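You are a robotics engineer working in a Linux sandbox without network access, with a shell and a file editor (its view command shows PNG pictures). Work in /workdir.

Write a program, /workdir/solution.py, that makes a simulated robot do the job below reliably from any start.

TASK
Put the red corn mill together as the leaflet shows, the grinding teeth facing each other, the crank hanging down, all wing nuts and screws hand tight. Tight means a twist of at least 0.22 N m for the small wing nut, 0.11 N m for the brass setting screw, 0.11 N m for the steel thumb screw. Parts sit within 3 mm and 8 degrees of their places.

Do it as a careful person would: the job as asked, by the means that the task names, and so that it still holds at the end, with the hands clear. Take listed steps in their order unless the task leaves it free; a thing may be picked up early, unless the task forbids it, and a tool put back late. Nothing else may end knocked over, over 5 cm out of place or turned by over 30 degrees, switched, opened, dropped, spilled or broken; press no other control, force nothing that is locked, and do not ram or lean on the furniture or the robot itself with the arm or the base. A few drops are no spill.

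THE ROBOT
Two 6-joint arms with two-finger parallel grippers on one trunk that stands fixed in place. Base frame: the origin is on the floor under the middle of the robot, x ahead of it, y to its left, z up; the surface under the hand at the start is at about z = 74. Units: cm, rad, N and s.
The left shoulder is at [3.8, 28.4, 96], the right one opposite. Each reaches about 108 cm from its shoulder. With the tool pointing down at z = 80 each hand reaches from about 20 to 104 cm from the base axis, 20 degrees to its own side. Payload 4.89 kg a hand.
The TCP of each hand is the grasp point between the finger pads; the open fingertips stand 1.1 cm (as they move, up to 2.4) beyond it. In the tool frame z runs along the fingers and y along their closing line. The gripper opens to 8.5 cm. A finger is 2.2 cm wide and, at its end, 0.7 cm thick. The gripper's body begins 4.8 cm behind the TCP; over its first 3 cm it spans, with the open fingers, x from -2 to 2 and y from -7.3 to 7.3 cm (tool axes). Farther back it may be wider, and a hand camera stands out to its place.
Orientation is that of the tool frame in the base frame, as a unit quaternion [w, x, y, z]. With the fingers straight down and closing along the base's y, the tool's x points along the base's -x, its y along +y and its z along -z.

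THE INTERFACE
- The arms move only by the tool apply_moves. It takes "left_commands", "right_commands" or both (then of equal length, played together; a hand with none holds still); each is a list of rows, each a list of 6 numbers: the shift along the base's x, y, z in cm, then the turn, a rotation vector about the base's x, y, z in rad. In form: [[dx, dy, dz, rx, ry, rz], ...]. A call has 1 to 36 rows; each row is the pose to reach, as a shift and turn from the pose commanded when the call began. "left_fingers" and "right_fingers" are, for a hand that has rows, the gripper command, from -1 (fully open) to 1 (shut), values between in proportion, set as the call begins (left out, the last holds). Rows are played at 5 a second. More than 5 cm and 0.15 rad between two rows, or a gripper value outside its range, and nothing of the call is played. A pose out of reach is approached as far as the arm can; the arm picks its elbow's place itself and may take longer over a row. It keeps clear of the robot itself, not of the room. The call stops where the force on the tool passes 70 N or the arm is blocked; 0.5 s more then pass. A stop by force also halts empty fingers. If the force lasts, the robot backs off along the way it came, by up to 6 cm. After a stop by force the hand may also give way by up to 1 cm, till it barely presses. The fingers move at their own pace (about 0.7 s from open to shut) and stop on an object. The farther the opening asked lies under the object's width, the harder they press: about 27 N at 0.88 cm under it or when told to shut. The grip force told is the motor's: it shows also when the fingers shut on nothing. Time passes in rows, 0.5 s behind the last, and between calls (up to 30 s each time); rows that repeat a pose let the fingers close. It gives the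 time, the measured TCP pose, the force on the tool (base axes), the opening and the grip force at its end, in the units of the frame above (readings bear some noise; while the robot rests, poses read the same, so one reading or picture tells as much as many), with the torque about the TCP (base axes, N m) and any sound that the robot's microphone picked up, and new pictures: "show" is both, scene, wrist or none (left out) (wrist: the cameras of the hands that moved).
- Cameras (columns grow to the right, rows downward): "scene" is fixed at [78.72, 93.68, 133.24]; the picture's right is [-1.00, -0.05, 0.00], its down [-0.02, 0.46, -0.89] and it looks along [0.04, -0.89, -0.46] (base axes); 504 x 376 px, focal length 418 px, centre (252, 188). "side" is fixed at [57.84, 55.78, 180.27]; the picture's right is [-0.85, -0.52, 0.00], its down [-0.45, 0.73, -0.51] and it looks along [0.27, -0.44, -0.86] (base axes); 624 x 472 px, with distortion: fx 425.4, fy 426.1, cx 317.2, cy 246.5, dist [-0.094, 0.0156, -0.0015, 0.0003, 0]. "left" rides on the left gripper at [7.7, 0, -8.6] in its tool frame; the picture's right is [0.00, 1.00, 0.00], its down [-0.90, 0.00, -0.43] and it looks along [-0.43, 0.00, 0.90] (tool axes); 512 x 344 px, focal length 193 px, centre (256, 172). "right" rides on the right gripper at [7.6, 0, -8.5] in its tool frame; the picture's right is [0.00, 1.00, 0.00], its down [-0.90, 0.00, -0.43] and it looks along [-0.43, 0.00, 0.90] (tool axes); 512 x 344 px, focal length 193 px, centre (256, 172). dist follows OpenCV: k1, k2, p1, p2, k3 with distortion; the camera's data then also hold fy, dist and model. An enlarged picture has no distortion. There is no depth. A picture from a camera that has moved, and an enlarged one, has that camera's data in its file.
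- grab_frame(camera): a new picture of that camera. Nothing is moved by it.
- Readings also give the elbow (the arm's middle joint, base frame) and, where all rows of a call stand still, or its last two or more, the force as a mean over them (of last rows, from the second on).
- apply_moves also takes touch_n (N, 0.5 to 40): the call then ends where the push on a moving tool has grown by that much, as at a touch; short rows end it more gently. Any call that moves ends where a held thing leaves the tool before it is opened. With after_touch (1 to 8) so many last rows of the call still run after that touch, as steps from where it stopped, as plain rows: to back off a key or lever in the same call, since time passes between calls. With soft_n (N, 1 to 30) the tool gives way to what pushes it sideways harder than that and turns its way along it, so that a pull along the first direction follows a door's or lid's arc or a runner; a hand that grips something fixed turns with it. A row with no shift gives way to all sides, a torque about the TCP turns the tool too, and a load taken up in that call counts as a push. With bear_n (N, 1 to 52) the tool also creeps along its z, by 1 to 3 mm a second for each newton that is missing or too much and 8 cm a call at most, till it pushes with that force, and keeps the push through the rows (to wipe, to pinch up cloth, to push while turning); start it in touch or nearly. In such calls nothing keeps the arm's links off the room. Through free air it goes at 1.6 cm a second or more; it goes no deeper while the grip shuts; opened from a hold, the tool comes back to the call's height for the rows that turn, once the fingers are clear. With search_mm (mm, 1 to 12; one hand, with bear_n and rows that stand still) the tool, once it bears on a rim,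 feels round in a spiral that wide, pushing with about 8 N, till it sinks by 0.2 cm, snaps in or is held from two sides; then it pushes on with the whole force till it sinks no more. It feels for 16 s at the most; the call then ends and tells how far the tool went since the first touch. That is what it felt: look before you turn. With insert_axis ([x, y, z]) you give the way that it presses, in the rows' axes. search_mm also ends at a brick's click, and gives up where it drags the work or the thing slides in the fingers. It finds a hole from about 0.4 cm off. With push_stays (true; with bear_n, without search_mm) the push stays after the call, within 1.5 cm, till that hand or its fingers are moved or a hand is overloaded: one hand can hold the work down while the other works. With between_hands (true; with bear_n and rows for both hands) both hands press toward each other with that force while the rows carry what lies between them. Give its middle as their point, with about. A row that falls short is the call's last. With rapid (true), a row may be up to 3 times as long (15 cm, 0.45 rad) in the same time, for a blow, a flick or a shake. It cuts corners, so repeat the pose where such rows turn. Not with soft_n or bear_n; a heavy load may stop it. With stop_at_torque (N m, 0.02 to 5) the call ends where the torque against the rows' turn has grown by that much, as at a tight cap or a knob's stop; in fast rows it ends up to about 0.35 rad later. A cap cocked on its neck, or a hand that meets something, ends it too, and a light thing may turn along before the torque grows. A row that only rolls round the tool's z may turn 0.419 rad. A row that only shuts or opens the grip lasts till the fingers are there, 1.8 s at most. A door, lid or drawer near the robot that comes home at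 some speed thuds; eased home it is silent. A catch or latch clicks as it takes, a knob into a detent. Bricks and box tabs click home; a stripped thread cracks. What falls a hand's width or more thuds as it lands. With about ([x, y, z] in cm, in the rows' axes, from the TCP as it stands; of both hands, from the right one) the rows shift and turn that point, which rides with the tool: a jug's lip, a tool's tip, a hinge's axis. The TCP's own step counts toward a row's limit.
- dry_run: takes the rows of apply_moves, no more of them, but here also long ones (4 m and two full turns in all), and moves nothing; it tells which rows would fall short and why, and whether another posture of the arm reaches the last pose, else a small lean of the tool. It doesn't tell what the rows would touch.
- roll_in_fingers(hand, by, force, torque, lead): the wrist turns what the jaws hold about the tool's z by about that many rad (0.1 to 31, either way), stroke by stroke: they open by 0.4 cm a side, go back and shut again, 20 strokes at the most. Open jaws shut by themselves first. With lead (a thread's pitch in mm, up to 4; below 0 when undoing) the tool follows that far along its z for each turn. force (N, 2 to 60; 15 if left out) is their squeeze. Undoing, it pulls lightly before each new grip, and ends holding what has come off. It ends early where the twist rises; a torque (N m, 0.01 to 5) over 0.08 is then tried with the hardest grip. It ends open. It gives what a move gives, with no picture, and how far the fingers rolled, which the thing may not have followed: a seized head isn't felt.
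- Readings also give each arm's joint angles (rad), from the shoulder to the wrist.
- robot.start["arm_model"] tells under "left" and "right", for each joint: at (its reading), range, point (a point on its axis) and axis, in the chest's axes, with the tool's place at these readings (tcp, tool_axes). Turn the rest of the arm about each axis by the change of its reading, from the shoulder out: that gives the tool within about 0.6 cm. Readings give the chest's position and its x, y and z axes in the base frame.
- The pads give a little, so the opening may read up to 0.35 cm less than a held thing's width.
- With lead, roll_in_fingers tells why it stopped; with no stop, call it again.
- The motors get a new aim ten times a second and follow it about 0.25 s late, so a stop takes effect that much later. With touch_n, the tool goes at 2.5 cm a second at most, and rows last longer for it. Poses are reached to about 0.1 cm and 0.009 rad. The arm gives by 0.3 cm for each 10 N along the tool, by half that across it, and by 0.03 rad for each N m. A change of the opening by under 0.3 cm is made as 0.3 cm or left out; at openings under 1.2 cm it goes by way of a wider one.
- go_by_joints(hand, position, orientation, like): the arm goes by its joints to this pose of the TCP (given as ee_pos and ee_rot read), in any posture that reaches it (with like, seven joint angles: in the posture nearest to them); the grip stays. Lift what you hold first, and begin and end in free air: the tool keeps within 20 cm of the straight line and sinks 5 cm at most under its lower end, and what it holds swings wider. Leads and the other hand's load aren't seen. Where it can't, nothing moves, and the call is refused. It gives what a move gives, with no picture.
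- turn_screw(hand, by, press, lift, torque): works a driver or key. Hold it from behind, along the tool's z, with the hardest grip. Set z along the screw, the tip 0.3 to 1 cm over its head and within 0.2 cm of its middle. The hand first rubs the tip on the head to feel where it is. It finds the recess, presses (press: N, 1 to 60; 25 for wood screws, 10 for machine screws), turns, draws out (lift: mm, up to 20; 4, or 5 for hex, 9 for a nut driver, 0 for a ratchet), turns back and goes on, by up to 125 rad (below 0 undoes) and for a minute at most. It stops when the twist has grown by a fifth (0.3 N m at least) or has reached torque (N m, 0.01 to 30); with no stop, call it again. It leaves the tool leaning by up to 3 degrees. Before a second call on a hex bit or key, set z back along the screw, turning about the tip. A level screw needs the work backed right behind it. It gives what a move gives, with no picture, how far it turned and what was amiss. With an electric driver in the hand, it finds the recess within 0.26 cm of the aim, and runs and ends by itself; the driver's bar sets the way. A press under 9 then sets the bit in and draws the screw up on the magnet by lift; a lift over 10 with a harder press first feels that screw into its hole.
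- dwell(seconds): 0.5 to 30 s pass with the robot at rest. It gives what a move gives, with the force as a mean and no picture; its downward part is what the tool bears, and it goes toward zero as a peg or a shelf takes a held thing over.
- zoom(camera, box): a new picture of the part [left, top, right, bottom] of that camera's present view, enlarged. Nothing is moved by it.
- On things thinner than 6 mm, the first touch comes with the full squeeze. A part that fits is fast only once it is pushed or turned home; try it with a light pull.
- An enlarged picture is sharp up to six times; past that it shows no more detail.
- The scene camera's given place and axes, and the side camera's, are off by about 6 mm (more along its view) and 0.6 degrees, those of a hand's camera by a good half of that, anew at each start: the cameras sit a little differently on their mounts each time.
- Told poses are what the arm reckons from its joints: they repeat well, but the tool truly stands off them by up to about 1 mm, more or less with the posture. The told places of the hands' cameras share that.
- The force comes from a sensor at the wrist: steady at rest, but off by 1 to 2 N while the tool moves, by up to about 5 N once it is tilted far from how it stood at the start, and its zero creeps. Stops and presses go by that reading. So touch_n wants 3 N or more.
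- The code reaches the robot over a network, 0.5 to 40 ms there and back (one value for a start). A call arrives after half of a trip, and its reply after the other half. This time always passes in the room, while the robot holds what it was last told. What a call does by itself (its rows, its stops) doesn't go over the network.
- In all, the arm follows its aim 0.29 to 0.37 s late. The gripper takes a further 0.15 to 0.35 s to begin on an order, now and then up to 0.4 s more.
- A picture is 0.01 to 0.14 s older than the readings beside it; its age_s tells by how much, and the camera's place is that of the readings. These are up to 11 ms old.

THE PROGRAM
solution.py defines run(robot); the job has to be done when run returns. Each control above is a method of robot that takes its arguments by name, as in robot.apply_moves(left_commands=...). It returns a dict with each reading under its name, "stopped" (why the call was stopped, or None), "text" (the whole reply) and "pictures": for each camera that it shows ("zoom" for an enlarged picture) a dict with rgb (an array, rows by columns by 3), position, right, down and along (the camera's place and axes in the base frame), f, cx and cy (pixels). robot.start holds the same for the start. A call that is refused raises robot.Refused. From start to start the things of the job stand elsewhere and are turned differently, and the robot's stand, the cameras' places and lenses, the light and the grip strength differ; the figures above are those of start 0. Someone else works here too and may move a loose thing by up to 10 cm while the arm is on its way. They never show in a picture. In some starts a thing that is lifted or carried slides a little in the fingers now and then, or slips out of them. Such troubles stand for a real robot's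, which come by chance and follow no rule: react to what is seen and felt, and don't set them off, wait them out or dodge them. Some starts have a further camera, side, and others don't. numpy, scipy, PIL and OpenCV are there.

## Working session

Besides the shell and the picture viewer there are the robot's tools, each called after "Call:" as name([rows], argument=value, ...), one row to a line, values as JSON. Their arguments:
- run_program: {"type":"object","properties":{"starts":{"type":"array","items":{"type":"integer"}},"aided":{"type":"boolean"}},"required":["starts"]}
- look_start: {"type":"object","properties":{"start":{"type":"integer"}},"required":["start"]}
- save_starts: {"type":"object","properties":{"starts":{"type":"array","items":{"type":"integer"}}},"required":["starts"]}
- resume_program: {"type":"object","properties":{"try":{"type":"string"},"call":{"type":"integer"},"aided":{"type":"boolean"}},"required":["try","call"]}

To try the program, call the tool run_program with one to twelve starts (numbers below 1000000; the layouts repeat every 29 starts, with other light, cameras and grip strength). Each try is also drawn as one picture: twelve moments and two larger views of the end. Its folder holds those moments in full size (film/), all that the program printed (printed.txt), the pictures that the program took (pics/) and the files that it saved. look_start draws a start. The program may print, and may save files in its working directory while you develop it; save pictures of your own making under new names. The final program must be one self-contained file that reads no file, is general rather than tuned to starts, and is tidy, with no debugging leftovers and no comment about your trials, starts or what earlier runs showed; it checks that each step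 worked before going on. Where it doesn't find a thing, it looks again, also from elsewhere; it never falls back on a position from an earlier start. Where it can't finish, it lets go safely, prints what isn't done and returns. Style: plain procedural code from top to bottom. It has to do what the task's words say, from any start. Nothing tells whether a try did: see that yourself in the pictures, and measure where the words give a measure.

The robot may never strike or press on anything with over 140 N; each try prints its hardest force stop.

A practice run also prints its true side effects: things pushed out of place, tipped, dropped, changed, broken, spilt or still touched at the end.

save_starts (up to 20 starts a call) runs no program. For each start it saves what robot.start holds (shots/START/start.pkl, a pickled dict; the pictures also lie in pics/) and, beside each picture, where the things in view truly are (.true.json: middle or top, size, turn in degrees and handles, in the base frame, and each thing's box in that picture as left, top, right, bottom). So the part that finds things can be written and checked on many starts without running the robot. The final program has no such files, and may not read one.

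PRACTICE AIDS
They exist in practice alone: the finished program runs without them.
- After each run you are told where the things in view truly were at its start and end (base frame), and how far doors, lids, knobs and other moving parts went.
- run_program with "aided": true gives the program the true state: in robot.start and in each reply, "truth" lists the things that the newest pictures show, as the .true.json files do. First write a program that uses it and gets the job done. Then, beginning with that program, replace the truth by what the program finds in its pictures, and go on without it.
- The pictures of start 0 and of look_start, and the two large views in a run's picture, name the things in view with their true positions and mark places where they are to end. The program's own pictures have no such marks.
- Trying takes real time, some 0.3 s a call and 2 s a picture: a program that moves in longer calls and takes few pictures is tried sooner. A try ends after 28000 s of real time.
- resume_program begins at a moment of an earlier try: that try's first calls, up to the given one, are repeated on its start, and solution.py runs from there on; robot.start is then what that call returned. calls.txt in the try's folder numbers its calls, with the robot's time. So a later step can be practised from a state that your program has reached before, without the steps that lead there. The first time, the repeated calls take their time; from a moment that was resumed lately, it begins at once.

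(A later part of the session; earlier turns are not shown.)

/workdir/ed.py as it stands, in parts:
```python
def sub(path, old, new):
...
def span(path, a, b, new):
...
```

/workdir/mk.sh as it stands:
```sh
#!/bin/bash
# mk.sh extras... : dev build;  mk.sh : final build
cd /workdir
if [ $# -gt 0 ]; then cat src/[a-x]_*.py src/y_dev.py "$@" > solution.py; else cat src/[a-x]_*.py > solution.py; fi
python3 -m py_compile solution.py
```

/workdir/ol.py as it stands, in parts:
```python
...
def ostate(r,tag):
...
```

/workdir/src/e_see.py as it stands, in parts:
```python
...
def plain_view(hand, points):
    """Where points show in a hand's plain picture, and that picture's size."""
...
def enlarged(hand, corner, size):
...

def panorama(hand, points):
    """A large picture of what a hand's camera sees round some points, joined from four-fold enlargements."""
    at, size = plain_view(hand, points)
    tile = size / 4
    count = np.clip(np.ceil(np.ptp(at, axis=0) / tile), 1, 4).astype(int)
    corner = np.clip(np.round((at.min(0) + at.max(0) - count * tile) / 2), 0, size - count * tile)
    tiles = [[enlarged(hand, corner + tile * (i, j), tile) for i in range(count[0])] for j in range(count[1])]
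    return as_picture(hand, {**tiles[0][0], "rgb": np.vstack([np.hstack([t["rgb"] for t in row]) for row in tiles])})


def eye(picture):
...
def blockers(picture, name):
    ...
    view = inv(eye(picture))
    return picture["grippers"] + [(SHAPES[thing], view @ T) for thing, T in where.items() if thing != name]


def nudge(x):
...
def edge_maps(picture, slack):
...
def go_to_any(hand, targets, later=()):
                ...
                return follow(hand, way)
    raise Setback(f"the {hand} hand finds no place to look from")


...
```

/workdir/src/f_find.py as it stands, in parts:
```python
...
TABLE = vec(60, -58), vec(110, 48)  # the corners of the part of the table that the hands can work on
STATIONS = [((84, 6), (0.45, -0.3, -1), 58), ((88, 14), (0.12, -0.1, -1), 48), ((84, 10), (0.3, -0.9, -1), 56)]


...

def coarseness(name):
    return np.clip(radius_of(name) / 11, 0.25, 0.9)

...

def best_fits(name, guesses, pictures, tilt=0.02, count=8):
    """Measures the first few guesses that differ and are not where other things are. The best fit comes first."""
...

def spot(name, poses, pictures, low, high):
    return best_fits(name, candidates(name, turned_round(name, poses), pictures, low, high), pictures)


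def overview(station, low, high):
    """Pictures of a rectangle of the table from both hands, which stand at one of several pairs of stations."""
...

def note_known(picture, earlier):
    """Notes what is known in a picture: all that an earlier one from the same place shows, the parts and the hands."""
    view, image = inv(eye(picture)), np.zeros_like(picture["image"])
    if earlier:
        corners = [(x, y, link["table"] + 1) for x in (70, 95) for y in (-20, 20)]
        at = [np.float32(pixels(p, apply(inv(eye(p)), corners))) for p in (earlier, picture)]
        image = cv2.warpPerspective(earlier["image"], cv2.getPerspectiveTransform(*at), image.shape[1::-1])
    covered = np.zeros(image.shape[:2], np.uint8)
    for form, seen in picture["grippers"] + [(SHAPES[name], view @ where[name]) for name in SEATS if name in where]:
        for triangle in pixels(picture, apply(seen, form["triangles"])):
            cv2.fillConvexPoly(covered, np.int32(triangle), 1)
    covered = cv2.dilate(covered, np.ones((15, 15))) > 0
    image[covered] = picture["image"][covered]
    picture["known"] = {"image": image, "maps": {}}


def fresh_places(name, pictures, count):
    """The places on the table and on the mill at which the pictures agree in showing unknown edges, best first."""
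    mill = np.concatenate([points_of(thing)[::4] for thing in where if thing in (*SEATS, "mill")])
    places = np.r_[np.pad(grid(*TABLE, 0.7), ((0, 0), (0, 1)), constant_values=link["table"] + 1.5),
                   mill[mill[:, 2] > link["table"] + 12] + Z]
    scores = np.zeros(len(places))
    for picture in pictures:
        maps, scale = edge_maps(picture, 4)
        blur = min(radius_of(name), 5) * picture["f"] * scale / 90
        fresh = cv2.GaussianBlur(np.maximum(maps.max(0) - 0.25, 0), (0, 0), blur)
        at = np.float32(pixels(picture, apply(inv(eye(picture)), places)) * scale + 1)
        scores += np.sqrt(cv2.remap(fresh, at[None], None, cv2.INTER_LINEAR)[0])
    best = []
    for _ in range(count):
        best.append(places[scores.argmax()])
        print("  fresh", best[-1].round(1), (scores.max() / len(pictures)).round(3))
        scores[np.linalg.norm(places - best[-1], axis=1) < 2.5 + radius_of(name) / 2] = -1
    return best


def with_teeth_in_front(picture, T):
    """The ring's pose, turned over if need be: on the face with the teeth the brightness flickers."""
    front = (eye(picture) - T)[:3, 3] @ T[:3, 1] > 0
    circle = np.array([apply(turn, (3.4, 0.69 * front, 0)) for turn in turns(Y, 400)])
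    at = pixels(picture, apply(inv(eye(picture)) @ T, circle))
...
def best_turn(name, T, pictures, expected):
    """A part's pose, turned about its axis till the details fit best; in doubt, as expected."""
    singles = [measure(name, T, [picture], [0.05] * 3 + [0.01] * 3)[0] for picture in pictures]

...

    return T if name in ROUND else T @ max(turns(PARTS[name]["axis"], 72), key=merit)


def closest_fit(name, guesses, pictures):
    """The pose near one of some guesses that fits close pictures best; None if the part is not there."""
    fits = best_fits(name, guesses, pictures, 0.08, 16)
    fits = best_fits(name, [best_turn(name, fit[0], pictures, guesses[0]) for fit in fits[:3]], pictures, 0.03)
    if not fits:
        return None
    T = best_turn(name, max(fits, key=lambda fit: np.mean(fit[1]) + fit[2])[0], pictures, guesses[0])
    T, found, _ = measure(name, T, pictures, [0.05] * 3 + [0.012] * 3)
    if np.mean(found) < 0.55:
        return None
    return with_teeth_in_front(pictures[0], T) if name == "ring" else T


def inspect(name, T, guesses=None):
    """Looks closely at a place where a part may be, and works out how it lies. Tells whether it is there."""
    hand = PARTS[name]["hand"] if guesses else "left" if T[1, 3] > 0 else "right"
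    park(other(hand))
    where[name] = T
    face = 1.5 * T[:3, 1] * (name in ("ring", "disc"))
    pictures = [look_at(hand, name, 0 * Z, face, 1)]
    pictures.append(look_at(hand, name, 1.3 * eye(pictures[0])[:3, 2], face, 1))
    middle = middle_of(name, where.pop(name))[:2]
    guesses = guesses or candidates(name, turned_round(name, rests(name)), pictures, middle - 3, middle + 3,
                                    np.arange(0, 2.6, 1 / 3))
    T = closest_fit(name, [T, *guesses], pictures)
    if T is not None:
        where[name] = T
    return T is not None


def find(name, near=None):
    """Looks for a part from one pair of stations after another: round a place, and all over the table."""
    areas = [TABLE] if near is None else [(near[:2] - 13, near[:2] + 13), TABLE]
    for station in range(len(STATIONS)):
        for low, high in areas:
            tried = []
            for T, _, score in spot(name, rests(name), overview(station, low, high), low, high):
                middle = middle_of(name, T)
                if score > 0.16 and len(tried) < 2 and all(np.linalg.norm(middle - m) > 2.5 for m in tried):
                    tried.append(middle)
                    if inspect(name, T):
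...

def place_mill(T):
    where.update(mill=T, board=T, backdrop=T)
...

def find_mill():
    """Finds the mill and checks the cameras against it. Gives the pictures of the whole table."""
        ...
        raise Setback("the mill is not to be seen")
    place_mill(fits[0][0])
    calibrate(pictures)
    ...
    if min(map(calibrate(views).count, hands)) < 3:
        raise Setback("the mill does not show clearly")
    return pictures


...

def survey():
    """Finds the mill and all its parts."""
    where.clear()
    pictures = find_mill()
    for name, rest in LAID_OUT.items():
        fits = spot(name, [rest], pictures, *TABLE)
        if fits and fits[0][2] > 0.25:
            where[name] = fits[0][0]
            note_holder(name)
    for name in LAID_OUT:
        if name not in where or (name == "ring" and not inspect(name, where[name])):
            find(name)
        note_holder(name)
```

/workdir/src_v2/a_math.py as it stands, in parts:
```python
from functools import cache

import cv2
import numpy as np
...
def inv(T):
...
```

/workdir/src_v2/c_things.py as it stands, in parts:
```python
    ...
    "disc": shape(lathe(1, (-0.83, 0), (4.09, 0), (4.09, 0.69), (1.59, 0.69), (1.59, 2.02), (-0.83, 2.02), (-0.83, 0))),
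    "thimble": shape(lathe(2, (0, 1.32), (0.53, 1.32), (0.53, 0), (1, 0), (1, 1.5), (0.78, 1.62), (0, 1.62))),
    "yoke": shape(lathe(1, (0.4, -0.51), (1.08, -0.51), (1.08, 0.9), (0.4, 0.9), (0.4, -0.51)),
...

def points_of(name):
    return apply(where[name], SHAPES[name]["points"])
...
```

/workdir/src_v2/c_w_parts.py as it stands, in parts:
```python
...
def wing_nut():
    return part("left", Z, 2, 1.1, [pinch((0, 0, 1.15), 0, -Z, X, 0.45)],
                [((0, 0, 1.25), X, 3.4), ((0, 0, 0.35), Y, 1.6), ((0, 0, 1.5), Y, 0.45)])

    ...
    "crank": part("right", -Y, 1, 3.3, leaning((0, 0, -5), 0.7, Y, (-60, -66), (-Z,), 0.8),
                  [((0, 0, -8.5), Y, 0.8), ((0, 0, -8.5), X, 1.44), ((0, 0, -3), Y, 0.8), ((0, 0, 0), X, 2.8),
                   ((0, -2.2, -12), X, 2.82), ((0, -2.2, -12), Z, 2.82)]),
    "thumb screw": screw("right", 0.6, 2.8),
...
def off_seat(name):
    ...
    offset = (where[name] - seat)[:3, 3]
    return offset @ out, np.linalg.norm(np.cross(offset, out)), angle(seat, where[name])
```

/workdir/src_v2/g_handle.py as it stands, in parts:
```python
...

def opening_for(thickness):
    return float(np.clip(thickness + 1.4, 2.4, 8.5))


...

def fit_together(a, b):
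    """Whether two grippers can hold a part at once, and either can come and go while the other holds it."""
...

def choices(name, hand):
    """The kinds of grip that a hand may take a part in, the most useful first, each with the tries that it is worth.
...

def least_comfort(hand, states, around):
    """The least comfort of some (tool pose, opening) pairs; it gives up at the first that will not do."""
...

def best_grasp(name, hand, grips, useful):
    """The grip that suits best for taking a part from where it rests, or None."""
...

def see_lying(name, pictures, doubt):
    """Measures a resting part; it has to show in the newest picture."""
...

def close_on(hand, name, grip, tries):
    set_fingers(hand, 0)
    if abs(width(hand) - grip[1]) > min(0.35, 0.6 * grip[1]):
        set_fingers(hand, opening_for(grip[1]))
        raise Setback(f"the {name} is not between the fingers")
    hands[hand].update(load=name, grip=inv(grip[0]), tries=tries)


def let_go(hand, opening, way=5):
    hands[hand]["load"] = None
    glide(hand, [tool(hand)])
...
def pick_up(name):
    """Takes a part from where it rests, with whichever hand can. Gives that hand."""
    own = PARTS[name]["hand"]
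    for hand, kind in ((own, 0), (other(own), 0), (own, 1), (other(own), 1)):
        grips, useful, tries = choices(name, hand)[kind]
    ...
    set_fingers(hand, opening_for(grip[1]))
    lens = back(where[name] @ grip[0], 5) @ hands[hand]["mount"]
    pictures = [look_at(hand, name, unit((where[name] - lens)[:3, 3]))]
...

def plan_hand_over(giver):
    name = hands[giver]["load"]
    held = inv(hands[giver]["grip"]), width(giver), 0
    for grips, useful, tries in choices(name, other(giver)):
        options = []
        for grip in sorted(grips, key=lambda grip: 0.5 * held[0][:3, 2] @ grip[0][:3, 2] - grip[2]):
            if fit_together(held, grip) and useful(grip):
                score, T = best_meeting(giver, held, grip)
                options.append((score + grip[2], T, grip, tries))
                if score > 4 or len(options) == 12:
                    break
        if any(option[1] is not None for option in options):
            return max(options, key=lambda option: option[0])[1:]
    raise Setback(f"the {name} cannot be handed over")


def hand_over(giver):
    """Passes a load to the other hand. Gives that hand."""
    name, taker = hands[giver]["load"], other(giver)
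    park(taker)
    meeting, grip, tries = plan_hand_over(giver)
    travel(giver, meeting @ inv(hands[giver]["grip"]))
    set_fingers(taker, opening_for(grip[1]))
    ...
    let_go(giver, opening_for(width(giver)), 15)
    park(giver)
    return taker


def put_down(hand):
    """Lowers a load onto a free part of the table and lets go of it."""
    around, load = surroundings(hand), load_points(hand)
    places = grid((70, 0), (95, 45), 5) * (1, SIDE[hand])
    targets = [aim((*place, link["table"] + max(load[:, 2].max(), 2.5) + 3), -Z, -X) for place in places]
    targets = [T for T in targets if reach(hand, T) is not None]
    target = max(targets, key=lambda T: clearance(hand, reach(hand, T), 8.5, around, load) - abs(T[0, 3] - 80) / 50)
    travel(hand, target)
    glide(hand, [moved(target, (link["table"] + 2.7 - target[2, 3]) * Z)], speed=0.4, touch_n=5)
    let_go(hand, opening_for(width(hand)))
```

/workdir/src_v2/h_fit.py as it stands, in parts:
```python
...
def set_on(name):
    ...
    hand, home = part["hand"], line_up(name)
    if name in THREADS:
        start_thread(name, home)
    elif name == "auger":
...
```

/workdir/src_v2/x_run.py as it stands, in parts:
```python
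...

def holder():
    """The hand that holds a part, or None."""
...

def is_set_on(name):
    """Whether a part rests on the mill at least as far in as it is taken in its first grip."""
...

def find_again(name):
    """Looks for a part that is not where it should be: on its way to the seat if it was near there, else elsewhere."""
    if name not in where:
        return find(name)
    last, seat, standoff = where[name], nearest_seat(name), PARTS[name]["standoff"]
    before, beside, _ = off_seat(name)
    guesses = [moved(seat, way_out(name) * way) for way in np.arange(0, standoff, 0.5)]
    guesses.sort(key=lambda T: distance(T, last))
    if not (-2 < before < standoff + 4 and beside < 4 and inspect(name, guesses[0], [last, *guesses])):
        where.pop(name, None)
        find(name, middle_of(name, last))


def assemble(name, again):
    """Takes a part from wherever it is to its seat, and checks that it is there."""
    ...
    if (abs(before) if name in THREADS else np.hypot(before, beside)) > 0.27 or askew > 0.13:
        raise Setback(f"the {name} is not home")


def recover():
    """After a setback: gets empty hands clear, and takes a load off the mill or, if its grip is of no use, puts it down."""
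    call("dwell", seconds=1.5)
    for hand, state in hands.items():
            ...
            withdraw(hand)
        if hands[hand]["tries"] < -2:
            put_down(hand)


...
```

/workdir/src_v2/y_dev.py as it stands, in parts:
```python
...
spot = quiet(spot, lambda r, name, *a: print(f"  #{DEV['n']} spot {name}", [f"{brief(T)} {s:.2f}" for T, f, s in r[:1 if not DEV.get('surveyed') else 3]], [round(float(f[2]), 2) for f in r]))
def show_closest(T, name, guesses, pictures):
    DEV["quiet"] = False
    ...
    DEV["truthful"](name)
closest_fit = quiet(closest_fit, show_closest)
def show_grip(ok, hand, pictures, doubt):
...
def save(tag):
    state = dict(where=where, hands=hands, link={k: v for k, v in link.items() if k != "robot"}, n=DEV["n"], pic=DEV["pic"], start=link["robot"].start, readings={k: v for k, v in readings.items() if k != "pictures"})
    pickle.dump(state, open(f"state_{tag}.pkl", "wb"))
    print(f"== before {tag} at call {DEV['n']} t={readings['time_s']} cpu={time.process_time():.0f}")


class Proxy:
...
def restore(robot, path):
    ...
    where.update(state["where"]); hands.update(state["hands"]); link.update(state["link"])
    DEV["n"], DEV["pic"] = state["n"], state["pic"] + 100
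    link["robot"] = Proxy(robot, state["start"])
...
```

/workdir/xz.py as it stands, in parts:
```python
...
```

View /workdir/v/m.png

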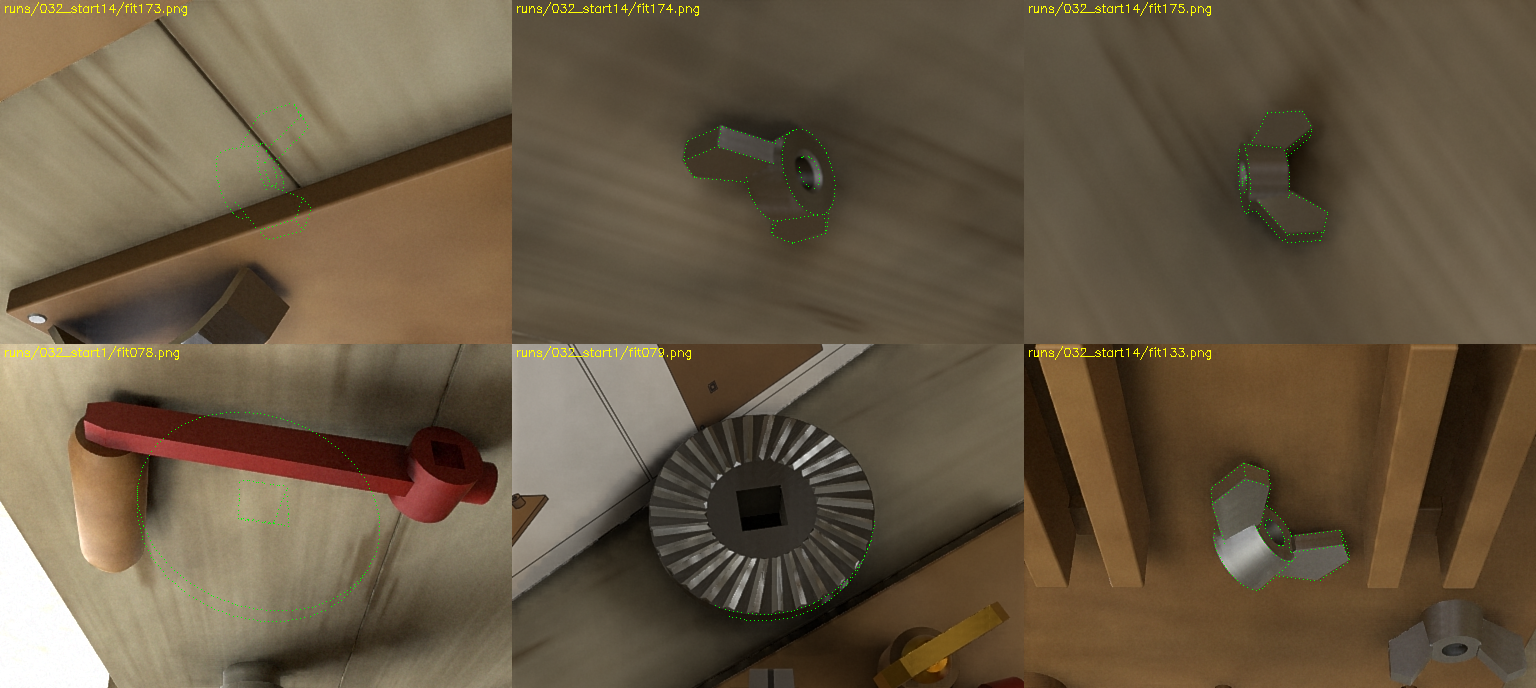

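```bash
cd /workdir; cat ed.py; cat > e1.py <<'EOF'
from ed import *
sub('a_math','from functools import cache\n','from functools import cache\nfrom itertools import chain, product\n')
# shapes
sub('c_things','''lathe(2, (0, 1.32), (0.53, 1.32), (0.53, 0), (1, 0), (1, 1.5), (0.78, 1.62), (0, 1.62))),''',
'''lathe(2, (0, 1.32), (0.53, 1.32), (0.53, 0.1), (0.64, 0), (1, 0), (1, 1.5), (0.78, 1.62),
                           (0, 1.62))),''')
sub('c_w_parts','''                  [((0, 0, -8.5), Y, 0.8), ((0, 0, -8.5), X, 1.44), ((0, 0, -3), Y, 0.8), ((0, 0, 0), X, 2.8),
                   ((0, -2.2, -12), X, 2.82), ((0, -2.2, -12), Z, 2.82)]),''',
'''                  [((0, 0, z), *way) for z in (-3, -5, -8.7) for way in ((Y, 0.8), (X, 1.83 + 0.046 * z))]),''')
sub('c_w_parts','''[((0, 0, 1.25), X, 3.4), ((0, 0, 0.35), Y, 1.6), ((0, 0, 1.5), Y, 0.45)])''',
'''[((0, 0, 1.25), X, 3.4), ((0, 0, 0.35), Y, 1.6), ((0, 0, 1.5), Y, 0.45), ((1.2, 0, 1.3), Y, 0.45)])''')
# seeing
sub('e_see','''    return picture["grippers"] + [(SHAPES[thing], view @ T) for thing, T in where.items() if thing != name]
''','''    return picture["grippers"] + [(SHAPES[thing], view @ T) for thing, T in where.items()
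                                  if thing not in (name, "backdrop")]
''')
sub('e_see','''for thing, T in where.items() if thing != name]
    view = inv(aim(''','''for thing, T in where.items() if thing not in (name, "backdrop")]
    view = inv(aim(''')
sub('e_see','''def panorama(hand, points):
    """A large picture of what a hand's camera sees round some points, joined from four-fold enlargements."""
    at, size = plain_view(hand, points)
    tile = size / 4
    count = np.clip(np.ceil(np.ptp(at, axis=0) / tile), 1, 4).astype(int)
    corner = np.clip(np.round((at.min(0) + at.max(0) - count * tile) / 2), 0, size - count * tile)
    tiles = [[enlarged(hand, corner + tile * (i, j), tile) for i in range(count[0])] for j in range(count[1])]
''','''def panorama(hand):
    """A large picture of what a hand's camera sees above the gripper's body, joined from four-fold enlargements."""
    tile = vec(*link["robot"].start["pictures"][hand]["rgb"].shape[1::-1]) / 4
    tiles = [[enlarged(hand, tile * (column, row), tile) for column in range(4)] for row in range(3)]
''')
sub('f_find','''STATIONS = [((84, 6), (0.45, -0.3, -1), 58), ((88, 14), (0.12, -0.1, -1), 48), ((84, 10), (0.3, -0.9, -1), 56)]
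''','''STATIONS = [((84, 6), (0.45, -0.3, -1), 58), ((92, 14), (0.2, -0.1, -1), 49)]  # the point seen, the way, how far
''')
span('f_find','def overview(','def note_known(','''def overview(station):
    """Pictures of the table from both hands, which stand at a pair of stations with their fingers open."""
    point, direction, away = station
    for hand, side in SIDE.items():
        point_here = vec(point[0], point[1] * side, link["table"])
        go_to_any(hand, (T for farther in (0, -5, 5) for T in view_poses(
            hand, point_here, vec(*direction) * (1, side, 1), away + farther, [-X, side * Y, -side * Y])))
        set_fingers(hand, 8.5)
    return [panorama(hand) for hand in hands]


''')
span('f_find','def note_known(','def with_teeth_in_front(','''def note_known(picture, earlier):
    """Notes what is known in a picture: the parts, the hands, and all that an earlier one from its place shows."""
    view, image = inv(eye(picture)), np.zeros_like(picture["image"])
    if earlier:
        corners = [(x, y, link["table"] + 1) for x in (70, 95) for y in (-20, 20)]
        at = [np.float32(pixels(p, apply(inv(eye(p)), corners))) for p in (earlier, picture)]
        image = cv2.warpPerspective(earlier["image"], cv2.getPerspectiveTransform(*at), image.shape[1::-1])
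    covered = np.zeros(image.shape[:2], np.uint8)
    for form, seen in picture["grippers"] + [(SHAPES[name], view @ where[name]) for name in SEATS if name in where]:
        for triangle in pixels(picture, apply(seen, form["triangles"])):
            cv2.fillConvexPoly(covered, np.int32(triangle), 1)
    covered = cv2.dilate(covered, np.ones((15, 15))) > 0
    image[covered] = picture["image"][covered]
    picture["known"] = {"image": image, "maps": {}}


def fresh_places(name, pictures, count):
    """The places on the table and on the mill at which the pictures agree in showing unknown edges, best first."""
    on_table = np.pad(grid(*TABLE, 0.7), ((0, 0), (0, 1)), constant_values=link["table"] + 1.5)
    mill = np.concatenate([points_of(thing)[::4] for thing in where if thing in (*SEATS, "mill")])
    places = np.r_[on_table, mill[mill[:, 2] > link["table"] + 15] + Z]
    scores = np.zeros(len(places))
    for picture in pictures:
        maps, scale = edge_maps(picture, 4)
        blur = min(radius_of(name), 5) * picture["f"] * scale / 90
        fresh = cv2.GaussianBlur(np.maximum(maps.max(0) - 0.25, 0), (0, 0), blur)
        at = np.float32(pixels(picture, apply(inv(eye(picture)), places)) * scale + 1)
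        scores += np.sqrt(cv2.remap(fresh, at[None], None, cv2.INTER_LINEAR)[0])
    for _ in range(count):
        place = places[scores.argmax()]
        scores[np.linalg.norm(places - place, axis=1) < 2.5 + radius_of(name) / 2] = -1
        yield place


def suspects(name):
    """Looks over the whole table, and yields poses of unknown things that are like a part, the most like it first."""
    pictures = [picture for station in STATIONS for picture in overview(station)]
    for picture, earlier in zip(pictures, link.get("first pictures", [None] * len(pictures))):
        note_known(picture, earlier)
    fits = []
    for place in fresh_places(name, pictures, 16):
        guesses = near(name, turned_round(name, rests(name)), pictures, place, 1)
        fits += best_fits(name, guesses, pictures, 0.04, 2)[:1]
    yield from [T for T, _, _ in sorted(fits, key=lambda fit: -fit[2])[:6]]


''')
sub('f_find','''def best_fits(''','''def near(name, poses, pictures, place, fineness):
    """The likeliest poses of a part that rests in one of some ways round a place, on the table or on other things."""
    reach_out, height = 2.5 + radius_of(name) / 5, place[2] - link["table"]
    heights = np.arange(max(height - radius_of(name) - 1, 0), max(height, 2) + 0.5, max(fineness, coarseness(name)))
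    return candidates(name, poses, pictures, place[:2] - reach_out, place[:2] + reach_out, heights)


def best_fits(''')
sub('f_find','''def coarseness(''','''@cache
def tumbled(name):
    """Poses in which a part is turned every which way and just touches a flat top."""
    poses = [pose(turn=turn) for turn in Rotation.random(500, random_state=0).as_rotvec()]
    return [moved(T, -apply(T, SHAPES[name]["points"])[:, 2].min() * Z) for T in poses]


def coarseness(''')
sub('f_find','''    """A part's pose, turned about its axis till the details fit best; in doubt, as expected."""
''','''    """A part's pose, turned about its axis or over till the details fit best; in doubt, as expected."""
''')
sub('f_find','''    return T if name in ROUND else T @ max(turns(PARTS[name]["axis"], 72), key=merit)
''','''    if name == "thimble":
        return T @ max([shift(), shift(z=1.62) @ spin(X, np.pi)], key=merit)
    return T if name in ROUND else T @ max(turns(PARTS[name]["axis"], 72), key=merit)
''')
span('f_find','def closest_fit(','def place_mill(','''def closest_fit(name, guesses, pictures):
    """How clearly a part shows in close pictures near one of some guesses, and its pose."""
    fits = best_fits(name, guesses, pictures, 0.08, 16)
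    fits = best_fits(name, [best_turn(name, fit[0], pictures, guesses[0]) for fit in fits[:3]], pictures, 0.03)
    if not fits:
        return 0, None
    T = best_turn(name, max(fits, key=lambda fit: np.mean(fit[1]) + fit[2])[0], pictures, guesses[0])
    T, found, score = measure(name, T, pictures, [0.05] * 3 + [0.012] * 3)
    return np.mean(found) + score, with_teeth_in_front(pictures[0], T) if name == "ring" else T


def inspect(name, T):
    """Looks closely at where a part may be. Gives how clearly it shows there, and how it lies."""
    where[name] = T
    at_mill = near_its_seat(name)
    hand = PARTS[name]["hand"] if at_mill else "left" if T[1, 3] > 0 else "right"
    face = 1.5 * T[:3, :3] @ PARTS[name]["axis"] * (name in ("ring", "disc", "thimble"))
    margin = 1 + radius_of(name) / 6
    guesses = [T] + [moved(nearest_seat(name), way_out(name) * way)
                     for way in np.arange(0, PARTS[name]["standoff"], 0.5) if at_mill]
    try:
        park(other(hand))
        pictures = [look_at(hand, name, 0 * Z, face, margin)]
        pictures.append(look_at(hand, name, 1.3 * eye(pictures[0])[:3, 2], face, margin))
    except NoWay:
        return 0, None
    finally:
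        del where[name]
    best = closest_fit(name, sorted(guesses, key=lambda U: distance(U, T)), pictures)
    for poses in (turned_round(name, rests(name)), tumbled(name)):
        if best[0] < 1.2:
            guesses = [T, *near(name, poses, pictures, middle_of(name, T), 1 / 3)]
            best = max(best, closest_fit(name, guesses, pictures), key=lambda fit: fit[0])
    return best


def find(name, likely):
    """Inspects some likely poses of a part and then other places, till it shows clearly; else the best fit counts."""
    where.pop(name, None)
    best = 0.75, None
    for T in chain(likely, suspects(name)):
        best = max(best, inspect(name, T), key=lambda fit: fit[0])
        if best[0] > 1.07:
            break
    if best[1] is None:
        raise Setback(f"the {name} is not to be seen")
    where[name] = best[1]
    x, y, z = apply(inv(where["mill"]), points_of(name)).T
    where["backdrop"] = where["mill"] @ shift(x=np.max((x - 8 - (z + 16.5) * 0.55) * (y > -8), initial=0))


''')
span('f_find','def find_mill(','    place_mill(fits[0][0])','''def find_mill(pictures):
    """Finds the mill in pictures of the table, and checks the cameras against it."""
    for picture in pictures:
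        fits = spot("mill", [shift(z=16.5)], [picture])
        if fits and fits[0][2] > 0.25:
            break
    else:
        raise Setback("the mill is not to be seen")
''')
sub('f_find','''        raise Setback("the mill does not show clearly")
    return pictures
''','''        raise Setback("the mill does not show clearly")
''')
sub('f_find','''def spot(name, poses, pictures, low, high):
    return best_fits(name, candidates(name, turned_round(name, poses), pictures, low, high), pictures)
''','''def spot(name, poses, pictures):
    return best_fits(name, candidates(name, turned_round(name, poses), pictures, *TABLE), pictures)
''')
s=open('src/f_find.py').read()
s=s[:s.index('def survey(')]+'''def survey():
    """Finds the mill and all its parts, and keeps the pictures to compare later ones with."""
    where.clear()
    high, near_by = (overview(station) for station in STATIONS)
    find_mill(high)
    for name, rest in LAID_OUT.items():
        fits = spot(name, [rest], high)
        if fits and fits[0][2] > 0.25:
            where[name] = fits[0][0]
            note_holder(name)
    for name, rest in LAID_OUT.items():
        if name not in where:
            find(name, [T for T, _, _ in spot(name, [rest], high + near_by)[:3]])
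        elif name == "ring":
            find(name, [where[name]])
        note_holder(name)
    link["first pictures"] = high + near_by
'''
open('src/f_find.py','w').write(s)
sub('c_things','''def points_of(''','''class NoWay(Setback):
    """A hand cannot get to where it should."""


def points_of(''')
sub('e_see','raise Setback(f"the {hand} hand finds no place','raise NoWay(f"the {hand} hand finds no place')
sub('c_w_parts','''    return offset @ out, np.linalg.norm(np.cross(offset, out)), angle(seat, where[name])
''','''    return offset @ out, np.linalg.norm(np.cross(offset, out)), angle(seat, where[name])


def near_its_seat(name):
    if CARRIERS.get(name, "mill") not in where:
        return False
    before, beside, _ = off_seat(name)
    return -2 < before < PARTS[name]["standoff"] + 4 and beside < 4 and where[name][2, 3] > link["table"] + 12
''')
EOF
python3 e1.py
```

```text
def sub(path, old, new):
    path='/workdir/src/'+path+'.py'
    s=open(path).read()
    assert s.count(old)==1,(path,old[:60],s.count(old))
    open(path,'w').write(s.replace(old,new))
def span(path, a, b, new):
    path='/workdir/src/'+path+'.py'
    s=open(path).read()
    i=s.index(a); j=s.index(b,i) if b else len(s)
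    open(path,'w').write(s[:i]+new+s[j:])
```

```bash
cd /workdir; cat > e1.py <<'EOF'
from ed import *
sub('g_handle','''def opening_for(thickness):
    return float(np.clip(thickness + 1.4, 2.4, 8.5))
''','''def opening_for(thickness, slack=1.4):
    return float(np.clip(thickness + slack, 1 + slack, 8.5))
''')
sub('g_handle','''def fit_together(''','''def rough_grips(name):
    """Grips on any bit of a resting part that has two opposite sides; they only do to move it to a better place."""
    points, grips = SHAPES[name]["points"], []
    for lean, around, roll in product((0, 0.35, 0.7, 1), turns(Z, 8), turns(Z, 12)):
        frame = inv(where[name]) @ pose(middle_of(name, where[name])) @ around @ spin(X, np.pi - lean) @ roll
        x, y, z = apply(inv(frame), points).T
        for middle, depth in product(np.linspace(x.min(), x.max(), 5), (0.5, 0.9, 1.4)):
            strip = np.abs(x - middle) < 1.1
            tips = z[strip].min(initial=99) + depth
            held = strip & (z < tips)
            firm = held & (z < tips - 0.25) & (np.abs(x - middle) < 0.9)
            if firm.any() and np.ptp(y[held]) < min(np.ptp(y[firm]) + 0.1, 7.5):
                sides = [np.c_[x, z][held & (np.abs(y - end) < 0.1)].mean(0) for end in (y[held].min(), y[held].max())]
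                thickness, skew = np.ptp(y[held]), np.linalg.norm(sides[0] - sides[1])
                if skew < 0.5 * thickness:
                    T = frame @ shift(middle, y[held].min() + thickness / 2, tips - fingertip(thickness))
                    grips.append((T, thickness, 0.5 * depth - skew - 0.2 * abs(middle)))
    return grips


def fit_together(''')
span('g_handle','def choices(','def least_comfort(','''def leads_to(grips):
    """A test for whether the other hand can take over from a grip in one of some grips."""
    return lambda grip: any(fit_together(grip, then) for then in grips)


@cache
def passing_grips(name):
    """Some of the spare grips from which the other hand can take over in a final grip."""
    grips = spare_grips(name)
    some = np.random.default_rng(0).permutation(len(grips))[:200]
    return list(filter(leads_to(final_grips(name)), (grips[k] for k in some)))


def choices(name):
    """The ways of taking a part, the most direct first: the hand, its grips, a test for them, and the tries they get."""
    own = PARTS[name]["hand"]
    return [(own, final_grips(name), bool, 2),
            (other(own), spare_grips(name), leads_to(final_grips(name)), 0),
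            (own, spare_grips(name), lambda grip: leads_to(passing_grips(name))(grip), 0)]


''')
span('g_handle','def best_grasp(','def see_lying(','''def best_grasp(name, hand, grips, useful, slack):
    """The grip that suits best for taking a part from where it rests, or None."""
    around, options = surroundings(hand, [name], alone=True), []
    away = way_out(name) if on_its_way(name) else Z
    for grip in sorted(grips, key=lambda grip: (where[name] @ grip[0])[:3, 2] @ away - grip[2]):
        T, opening = where[name] @ grip[0], opening_for(grip[1], slack)
        states = [(T, grip[1]), (T, opening), (back(T, 2), opening), (back(T, 5), opening)]
        score = least_comfort(hand, [*states, (moved(T, 2 * away), grip[1])], around) if T[2, 2] < 0.2 else -np.inf
        if score > 0 and useful(grip):
            options.append((score + grip[2], grip))
            if len(options) == 40:
                break
    return max(options, key=lambda option: option[0], default=(0, None))[1]


def plan_pick(name):
    """The hand that takes a part from where it rests, its grip, how far it opens, and the tries that the grip gets."""
    def straddles(grip):
        return gripper_gaps(grip[0], grip[1] + 0.5, SHAPES[name]["points"]).min() > 0

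    makeshift = ((hand, spare_grips(name) + rough_grips(name), straddles, -2) for hand in hands)
    for hand, grips, useful, tries in chain(choices(name), makeshift):
        for slack in (1.4, 0.6):
            grip = best_grasp(name, hand, grips, useful, slack)
            if grip:
                return hand, grip, opening_for(grip[1], slack), tries
    raise Setback(f"there is no room to take the {name}")


''')
span('g_handle','def close_on(','def let_go(','''def close_on(hand, name, grip, tries):
    opening = width(hand)
    set_fingers(hand, 0)
    if width(hand) < 0.18 or (abs(width(hand) - grip[1]) > 0.35 and tries >= 0):
        set_fingers(hand, opening)
        raise Setback(f"the {name} is not between the fingers")
    hands[hand].update(load=name, grip=inv(grip[0]), tries=tries)


''')
span('g_handle','''    own = PARTS[name]["hand"]
    for hand, kind''','    lens = back(','''    hand, grip, opening, tries = plan_pick(name)
    park(other(hand))
    set_fingers(hand, opening)
''')
sub('g_handle','''    where[name] = T
    slid =''','''    where[name] = T = best_turn(name, T, pictures, T) if name == "thimble" else T
    slid =''')
span('g_handle','def plan_hand_over(','    travel(giver, meeting','''def plan_hand_over(giver):
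    """Where the other hand takes over a load, in which grip, and the tries that this grip gets. None if it cannot."""
    name = hands[giver]["load"]
    held = inv(hands[giver]["grip"]), width(giver), 0
    for hand, grips, useful, tries in choices(name):
        options = []
        for grip in sorted(grips, key=lambda grip: 0.5 * held[0][:3, 2] @ grip[0][:3, 2] - grip[2]):
            if hand != giver and fit_together(held, grip) and useful(grip):
                score, T = best_meeting(giver, held, grip)
                options.append((score + grip[2], T, grip, tries))
                if score > 4 or len(options) == 12:
                    break
        if any(option[1] is not None for option in options):
            return max(options, key=lambda option: option[0])[1:]
    return None


def hand_over(giver, meeting, grip, tries):
    """Passes a load to the other hand."""
    name, taker = hands[giver]["load"], other(giver)
    park(taker)
''')
sub('g_handle','''    park(giver)
    return taker
''','''    park(giver)
''')
span('g_handle','def put_down(',None,'''def put_down(hand):
    """Lowers a load onto a free part of the table and lets go of it."""
    around, load = surroundings(hand, alone=True), load_points(hand)
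    tall = cKDTree(around[0].data[around[0].data[:, 2] > link["table"] + 1.3, :2])
    options = []
    for T in (tool(hand), parking(hand)):
        points = apply(T, load)
        for place in grid((70, -30), (90, 35), 2.5):
            offset = np.r_[place - points[:, :2].mean(0), link["table"] + 4 - points[:, 2].min()]
            if least_comfort(hand, [(moved(T, offset - way * Z), 5) for way in (0, 2.5)], around) > 0:
                room = min(tall.query(points[:, :2] + offset[:2])[0].min(), 6)
                options.append((room - np.linalg.norm(place - (80, 15 * SIDE[hand])) / 10, moved(T, offset)))
    target = max(options, key=lambda option: option[0], default=(0, moved(parking(hand), (22, -8 * SIDE[hand], -28))))[1]
    park(other(hand))
    travel(hand, target)
    glide(hand, [moved(target, -4.5 * Z)], speed=0.4, touch_n=5)
    let_go(hand, opening_for(width(hand)))


def holder():
    """The hand that holds a part, or None."""
    return next((hand for hand in hands if hands[hand]["load"]), None)


def bring_into_grip(name):
    """Gets a part into the hand that puts it on, in a grip that will do: if need be by way of the other hand."""
    for _ in range(5):
        hand = holder() or pick_up(name)
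        if hands[hand]["tries"] > 0:
            return
        plan = hands[hand]["tries"] > -2 and plan_hand_over(hand)
        if plan:
            hand_over(hand, *plan)
        else:
            put_down(hand)
            find(name, [where[name]])
    raise Setback(f"the {name} does not come into a grip that will do")


''')
span('x_run','def holder(','def is_set_on(','')
span('x_run','def find_again(','    if name in THREADS:\n        tighten','''def find_again(name):
    """Looks for a part that is not as it should be: first where it was last, unless that was in mid-air."""
    resting = name in where and (near_its_seat(name) or points_of(name)[:, 2].min() < link["table"] + 6)
    find(name, [where[name]] if resting else [])


def assemble(name, again):
    """Takes a part from wherever it is to its seat, and checks that it is there."""
    if again and not holder():
        find_again(name)
    if holder() or not is_set_on(name):
        bring_into_grip(name)
        set_on(name)
''')
sub('x_run','''        raise Setback(f"the {name} is not home")
''','''        raise Setback(f"the {name} is not home")
    where["backdrop"] = where["mill"]
''')
sub('x_run','''    """After a setback: gets empty hands clear, and takes a load off the mill or, if its grip is of no use, puts it down."""
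''','''    """After a setback: gets empty hands clear, and takes a load off the mill."""
''')
sub('x_run','''        if hands[hand]["tries"] < -2:
            put_down(hand)
''','')
span('y_dev','def show_closest(','closest_fit = quiet','''def show_closest(r, name, guesses, pictures):
    DEV["quiet"] = False
    if r[1] is None: print(f"  #{DEV['n']} closest {name}: none"); note(name, guesses[0], guesses[0], [0], pictures)
    else: print(f"  #{DEV['n']} closest {name} {r[0]:.2f} of {len(guesses)}", brief(r[1])); measure(name, r[1], pictures, [0.01] * 3 + [0.001] * 3)
_suspects = suspects
def suspects(name):
    DEV["quiet"] = True
    try: found = list(_suspects(name))
    finally: DEV["quiet"] = False
    print(f"  #{DEV['n']} suspects {name}", [str(middle_of(name, T).round(1)) for T in found]); truthful(name)
    yield from found
_put_down = put_down
def put_down(hand):
    name = hands[hand]["load"]; _put_down(hand); print(f"  #{DEV['n']} put down {name}", brief(where[name]))
''')
sub('y_dev','''for k, v in link.items() if k != "robot"}''','''for k, v in link.items() if k not in ("robot", "first pictures")}''')
sub('y_dev','''    pickle.dump(state, open(f"state_{tag}.pkl", "wb"))
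''','''    pickle.dump(state, open(f"state_{tag}.pkl", "wb"))
    if "first pictures" in link and not os.path.exists("first.pkl"):
        pickle.dump([{**{k: v for k, v in p.items() if k not in ("canvas", "rgb")}, "image": p["image"].astype(np.float16), "maps": {}} for p in link["first pictures"]], open("first.pkl", "wb"))
''')
sub('y_dev','''    DEV["n"], DEV["pic"] = state''','''    first = os.path.dirname(path) + "/first.pkl"
    if os.path.exists(first): link["first pictures"] = [{**p, "image": p["image"].astype(np.float32)} for p in pickle.load(open(first, "rb"))]
    DEV["n"], DEV["pic"] = state''')
EOF
python3 e1.py; ./mk.sh xz.py; cat > t3.py <<'EOF'
exec(open('/workdir/ol.py').read())
import sys
def why(run,tag,name):
    ostate(run,tag); t0=time.time()
    for n in SEATS: where.setdefault(n,shift(0,0,-50))
    for h in hands: hands[h]['load']=None
    x, y, z = apply(inv(where["mill"]), points_of(name)).T
    where["backdrop"] = where["mill"] @ shift(x=np.max((x - 8 - (z + 16.5) * 0.55) * (y > -8), initial=0))
    try:
        hand,grip,op,tries=plan_pick(name); print(name,hand,round(grip[1],2),op,tries,(where[name]@grip[0])[:3,2].round(2),round(time.time()-t0))
    except Setback as e: print(e,round(time.time()-t0))
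why((32,14),'trouble361','thimble'); why((32,14),'trouble564','first wing nut'); why((32,1),'trouble430','disc'); why((32,1),'trouble1698','second wing nut'); why((32,14),'trouble864','second wing nut')
EOF
python3 t3.py
```

```text
thimble left 1.96 3.360866847105484 -2 [-0.   -0.84 -0.54] 123
first wing nut left 3.4 4.0 0 [ 0.09 -0.1  -0.99] 10
disc left 8.18 8.5 0 [ 0.24 -0.07 -0.97] 19
second wing nut left 2.08 3.4792753545662003 -2 [-0.   -0.84 -0.54] 14
there is no room to take the second wing nut 4
```

```bash
cd /workdir; cat > t4.py <<'EOF'
exec(open('/workdir/ol.py').read())
import sys
rng=np.random.default_rng(int(sys.argv[1]))
def place(name,rest):
    others=cKDTree(np.concatenate([points_of(n) for n in where if n not in(name,'backdrop')]))
    while True:
        xy=rng.uniform((68,-30 if PARTS[name]['hand']=='right' else -10),(98,10 if PARTS[name]['hand']=='right' else 38))
        for z in (0,1):
            T=spin(Z,rng.uniform(0,6.3))@rest; T=moved(T,(*(xy-middle_of(name,T)[:2]),link['table']+z+0.02))
            P=apply(T,SHAPES[name]['points']); under=others.data[others.query_ball_point((*xy,link['table']+1),1.0)]
            if z==0 and len(under): continue
            if z==1 and not len(under): break
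            high=P[P[:,2]>link['table']+z+0.35]
            if others.query(high)[0].min()>0.3: return T
for name in sys.argv[2:]:
    tag=name; name=[n for n in SEATS if n.startswith(tag)][0]
    for k,rest in enumerate(rests(name)[(name in('ring','disc','auger','guard','setting screw','thumb screw')):]):
      out=[]
      for rep in range(3):
        ostate((30,int(rng.choice([10,12,14]))),tag); t0=time.time()
        where[name]=place(name,rest); xy=middle_of(name,where[name])[:2].round()
        x, y, z = apply(inv(where["mill"]), points_of(name)).T
        where["backdrop"] = where["mill"] @ shift(x=np.max((x - 8 - (z + 16.5) * 0.55) * (y > -8), initial=0))
        try: hand,grip,op,tries=plan_pick(name)
        except Setback: out.append(f'NONE{xy}'); continue
        s=hand[0]+f'{grip[1]:.1f}'
        for _ in range(4):
            if tries!=0: break
            hands[hand].update(load=name,grip=inv(grip[0])); readings[hand+'_gripper_width']=grip[1]
            plan=plan_hand_over(hand); hands[hand]['load']=None
            if not plan: tries=-9; break
            hand=other(hand); where[name],grip,tries=plan; s+='>'+hand[0]+f'{grip[1]:.1f}'
        out.append(s+{2:'',0:'LOOP',-2:f'ROUGH{xy}',-9:'STUCK'}[tries]+f'({time.time()-t0:.0f})')
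      print(name,'up',rest[2,:3].round(1),' '.join(out),flush=True)
EOF
export OMP_NUM_THREADS=1 OPENBLAS_NUM_THREADS=1; (timeout 570 python3 t4.py 1 first setting thumb yoke guard ring > v/mc1.txt 2>&1 &  timeout 570 python3 t4.py 2 disc crank auger hopper cover collar thimble > v/mc2.txt 2>&1; wait); cat v/mc1.txt v/mc2.txt
```

```text
first wing nut up [0. 0. 1.] r3.4ROUGH[97. -3.](12) l0.5>r1.6>l0.5(13) l3.4>r1.6>l0.5(9)
first wing nut up [-0.  -0.9 -0.5] l1.2ROUGH[97. 25.](7) l3.4>r1.6>l0.5(8) l3.4>r1.6>l0.5(9)
first wing nut up [-0.1 -1.  -0.1] l3.4>r1.6>l0.5(8) l3.4>r1.6>l0.5(6) l1.2ROUGH[92. -1.](10)
first wing nut up [ 0.1 -1.  -0.1] l3.4>r1.6>l0.5(7) l1.1ROUGH[87. 25.](8) r3.4>l0.5(2)
first wing nut up [-0. -0. -1.] r1.6>l0.5(4) l1.6>r3.4>l0.5(6) r3.4>l0.5(2)
first wing nut up [-0.6 -0.5  0.6] l0.5(0) l0.5>r1.6>l0.5(10) l0.5>r1.6>l0.5(12)
first wing nut up [-0.6  0.5  0.6] l0.5(0) l0.5(0) l3.4>r1.6>l0.5(8)
first wing nut up [-1. -0. -0.] l1.6>r3.4>l0.5(24) l0.5>r1.6>l0.5(9) l0.5>r1.6>l0.5(20)
setting screw up [ 0.  -1.  -0.2] l0.8ROUGH[84.  5.](18) l0.8>r4.0>l0.6(12) l4.0>r0.8>l0.6(7)
setting screw up [-0. -0. -1.] r0.8>l0.6(4) l1.3ROUGH[98.  3.](3) l0.8>r4.0>l0.6(8)
setting screw up [-0.8  0.   0.6] l0.6(0) l0.6>r0.8>l0.6(4) l0.6(0)
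thumb screw up [-0.  -1.  -0.2] l2.8>r0.6(2) l2.8>r0.6(0) l2.8>r0.6(2)
thumb screw up [0.9 0.  0.4] NONE[92. -3.] r0.6(0) r0.6>l0.6>r0.6(10)
thumb screw up [-0. -0. -1.] l0.6>r0.6(3) l0.6>r0.6(2) l0.6>r0.6(2)
thumb screw up [ 0.6 -0.  -0.8] r0.6>l2.8>r0.6(7) l2.4ROUGH[97.  0.](4) l1.4ROUGH[ 80. -16.](4)
yoke up [0. 0. 1.] l1.4(1) l1.4(0) l1.4(0)
yoke up [0. 1. 0.] l7.2ROUGH[91.  3.](9) l2.2>r1.4>l1.4(14) r1.4>l1.4(2)
yoke up [-0. -1. -0.] l1.4>r1.4>l1.4(9) r1.4>l1.4(1) l1.4>r1.4>l1.4(7)
guard up [ 0.8  0.  -0.6] l2.6>r2.6>l1.1(13) r2.6>l1.1(2) r0.6ROUGH[95. -2.](7)
guard up [ 0.7  0.3 -0.6] r2.6>l1.1(3) l2.6>r2.6>l1.1(5) l5.0ROUGH[92.  3.](8)
guard up [-0.8 -0.  -0.6] l2.6>r2.6>l1.1(6) l2.7ROUGH[94. -0.](4) l0.1ROUGH[90.  7.](8)
guard up [-0. -1. -0.] l1.5>r2.6>l1.1(11) r1.5>l1.1(3) l1.5>r2.6>l1.1(11)
guard up [-0.7  0.3 -0.6] r2.6>l1.1(4) r2.6>l1.1(3) NONE[96.  1.]
guard up [0.  0.7 0.7] l1.1(0) l1.1(0) l1.1(0)
guard up [-0.   0.6 -0.8] r2.6>l1.1(3) r2.6>l1.1(2) l0.5>r1.5>l1.1(4)
guard up [-0. -0. -1.] r2.6>l1.1(4) l2.6>r2.6>l1.1(16) r2.6>l1.1(5)
guard up [0. 1. 0.] l1.1(0) l1.3ROUGH[91.  2.](5) l1.1(0)
guard up [0.5 0.9 0. ] l2.6>r2.6>l1.1(5) l2.6>r2.6>l1.1(4) l2.6>r2.6>l1.1(5)
guard up [-0.5  0.9 -0. ] l0.5>r1.5>l1.1(5) l2.6>r2.6>l1.1(3) l1.1>r1.5>l1.1(4)
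ring up [-0. -1. -0.] NONE[96. -7.] l5.4ROUGH[97.  9.](7) l7.2ROUGH[81.  4.](26)
disc up [0. 1. 0.] l3.2(3) l3.2(0) l3.2(0)
disc up [-0. -1. -0.] r8.2>l3.2(4) r8.2>l3.2(4) r8.2>l3.2(6)
crank up [-1.  0.  0.] r0.8(2) r0.8>l0.8>r0.8(10) r0.8>l0.8>r0.8(14)
crank up [ 1.  0. -0.] l1.7ROUGH[92. -1.](6) l0.8>r0.8(1) r0.8>l1.4>r0.8(9)
crank up [-0.  -1.   0.1] l2.9ROUGH[76.  9.](5) l1.4>r0.8(1) r1.6>l1.4>r0.8(5)
crank up [-0.1  0.9 -0.5] r1.7>l0.8>r0.8(6) r1.7>l0.8>r0.8(6) r1.6>l0.8>r0.8(10)
auger up [-0.6 -0.  -0.8] r4.0>l4.0(16) l4.0>r4.0>l4.0(41) r4.0>l4.0(6)
auger up [-0. -1. -0.] l2.0ROUGH[91. -7.](23) r4.0>l4.0(4) r4.0>l4.0(4)
auger up [0. 1. 0.] l4.0(0) r4.0>l4.0(3) l4.0(0)
hopper up [0. 0. 1.] r0.3(1) r0.3(0) r0.3(1)
hopper up [-0. -0. -1.] l4.3>r0.3(7) l4.3>r0.3(8) l4.3>r0.3(1)
hopper up [0.9 0.1 0.4] r0.3(0) l4.3>r0.3(1) r6.6ROUGH[ 89. -28.](2)
cover up [0. 0. 1.] r2.5(1) r2.5>l1.6>r2.5(34) r2.5(0)
cover up [-0. -0. -1.] l2.0ROUGH[82.  5.](12) l2.3ROUGH[88.  6.](13) l1.4ROUGH[97. -3.](8)
cover up [ 0.  -0.4 -0.9] r1.9ROUGH[ 92. -26.](1) r1.6>l1.6>r2.5(12) l1.9ROUGH[81.  4.](7)
cover up [ 0.1 -1.  -0. ] l2.3ROUGH[96.  7.](11) l1.6>r2.5(3) l1.6>r2.5(5)
collar up [0. 0. 1.] l2.8ROUGH[86.  4.](39) l2.7ROUGH[94.  6.](11) r2.8(2)
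collar up [-0. -0. -1.] l2.8ROUGH[ 86. -16.](13) l2.8>r2.8(4) r2.8>l2.8>r2.8(55)
collar up [ 0.5 -0.9 -0. ] r2.8>l2.8>r2.8(13) r2.8>l2.8>r2.8(14) r2.8(0)
thimble up [0. 0. 1.] l2.0(2) l2.0(2) l2.0(1)
```

```bash
cd /workdir; export OMP_NUM_THREADS=1 OPENBLAS_NUM_THREADS=1; sed -e 's/range(3)/range(5)/; s/rests(name)\[(name in(.*)):\]/([*rests(name)[1:], moved(spin(X,np.pi)@rests(name)[1],0.69*Z)] if name=="ring" else rests(name)[1:])/' t4.py > t5.py; (timeout 400 python3 t5.py 3 ring > v/mc1.txt 2>&1 &  timeout 400 python3 t5.py 2 thimble > v/mc2.txt 2>&1; wait); cat v/mc1.txt v/mc2.txt; cat > t1.py <<'EOF'
exec(open('/workdir/ol.py').read())
for n in ('ring','thimble','collar','disc'): print(n,[(r[2,:3].round(2),r[2,3].round(2)) for r in rests(n)], len(spare_grips(n)))
EOF
python3 t1.py
```

```text
ring up [-0. -1. -0.] NONE[97.  4.] l1.9>r1.9>l0.8(15) l1.9>r1.9>l0.8(12) NONE[96. -0.] l1.9>r1.9>l0.8(16)
ring up [0. 1. 0.] l1.9>r1.9>l0.8(13) r1.9>l0.8(5) l1.9>r1.9>l0.8(12) l1.9>r1.9>l0.8(10) l1.9>r1.9>l0.8(7)
ring up [-0.  1.  0.] l1.9>r1.9>l0.8(13) r1.9>l0.8(4) r1.9>l0.8(7) l1.9>r1.9>l0.8(11) r1.9>l0.8(4)
thimble up [-0. -0. -1.] r2.0>l2.0(9) r2.0>l2.0(11) r2.0>l2.0(13) l2.0ROUGH[96. 13.](87) r2.0>l2.0(91)
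thimble up [ 0.6 -0.8 -0. ] l1.9ROUGH[93. 21.](24) l2.5ROUGH[94. 11.](30) l2.0(1) l2.5ROUGH[89. 12.](41) l2.0>r2.0>l2.0(30)
ring [(array([0., 0., 1.]), np.float64(4.05)), (array([-0., -1., -0.]), np.float64(0.69)), (array([0., 1., 0.]), np.float64(0.0))] 1888
thimble [(array([0., 0., 1.]), np.float64(0.0)), (array([-0., -0., -1.]), np.float64(1.62)), (array([ 0.63, -0.77, -0.  ]), np.float64(1.0))] 5184
collar [(array([0., 0., 1.]), np.float64(0.0)), (array([-0., -0., -1.]), np.float64(0.9)), (array([ 0.47, -0.88, -0.  ]), np.float64(1.38))] 1728
disc [(array([0., 0., 1.]), np.float64(4.1)), (array([0., 1., 0.]), np.float64(0.0)), (array([-0., -1., -0.]), np.float64(2.02))] 3096
```

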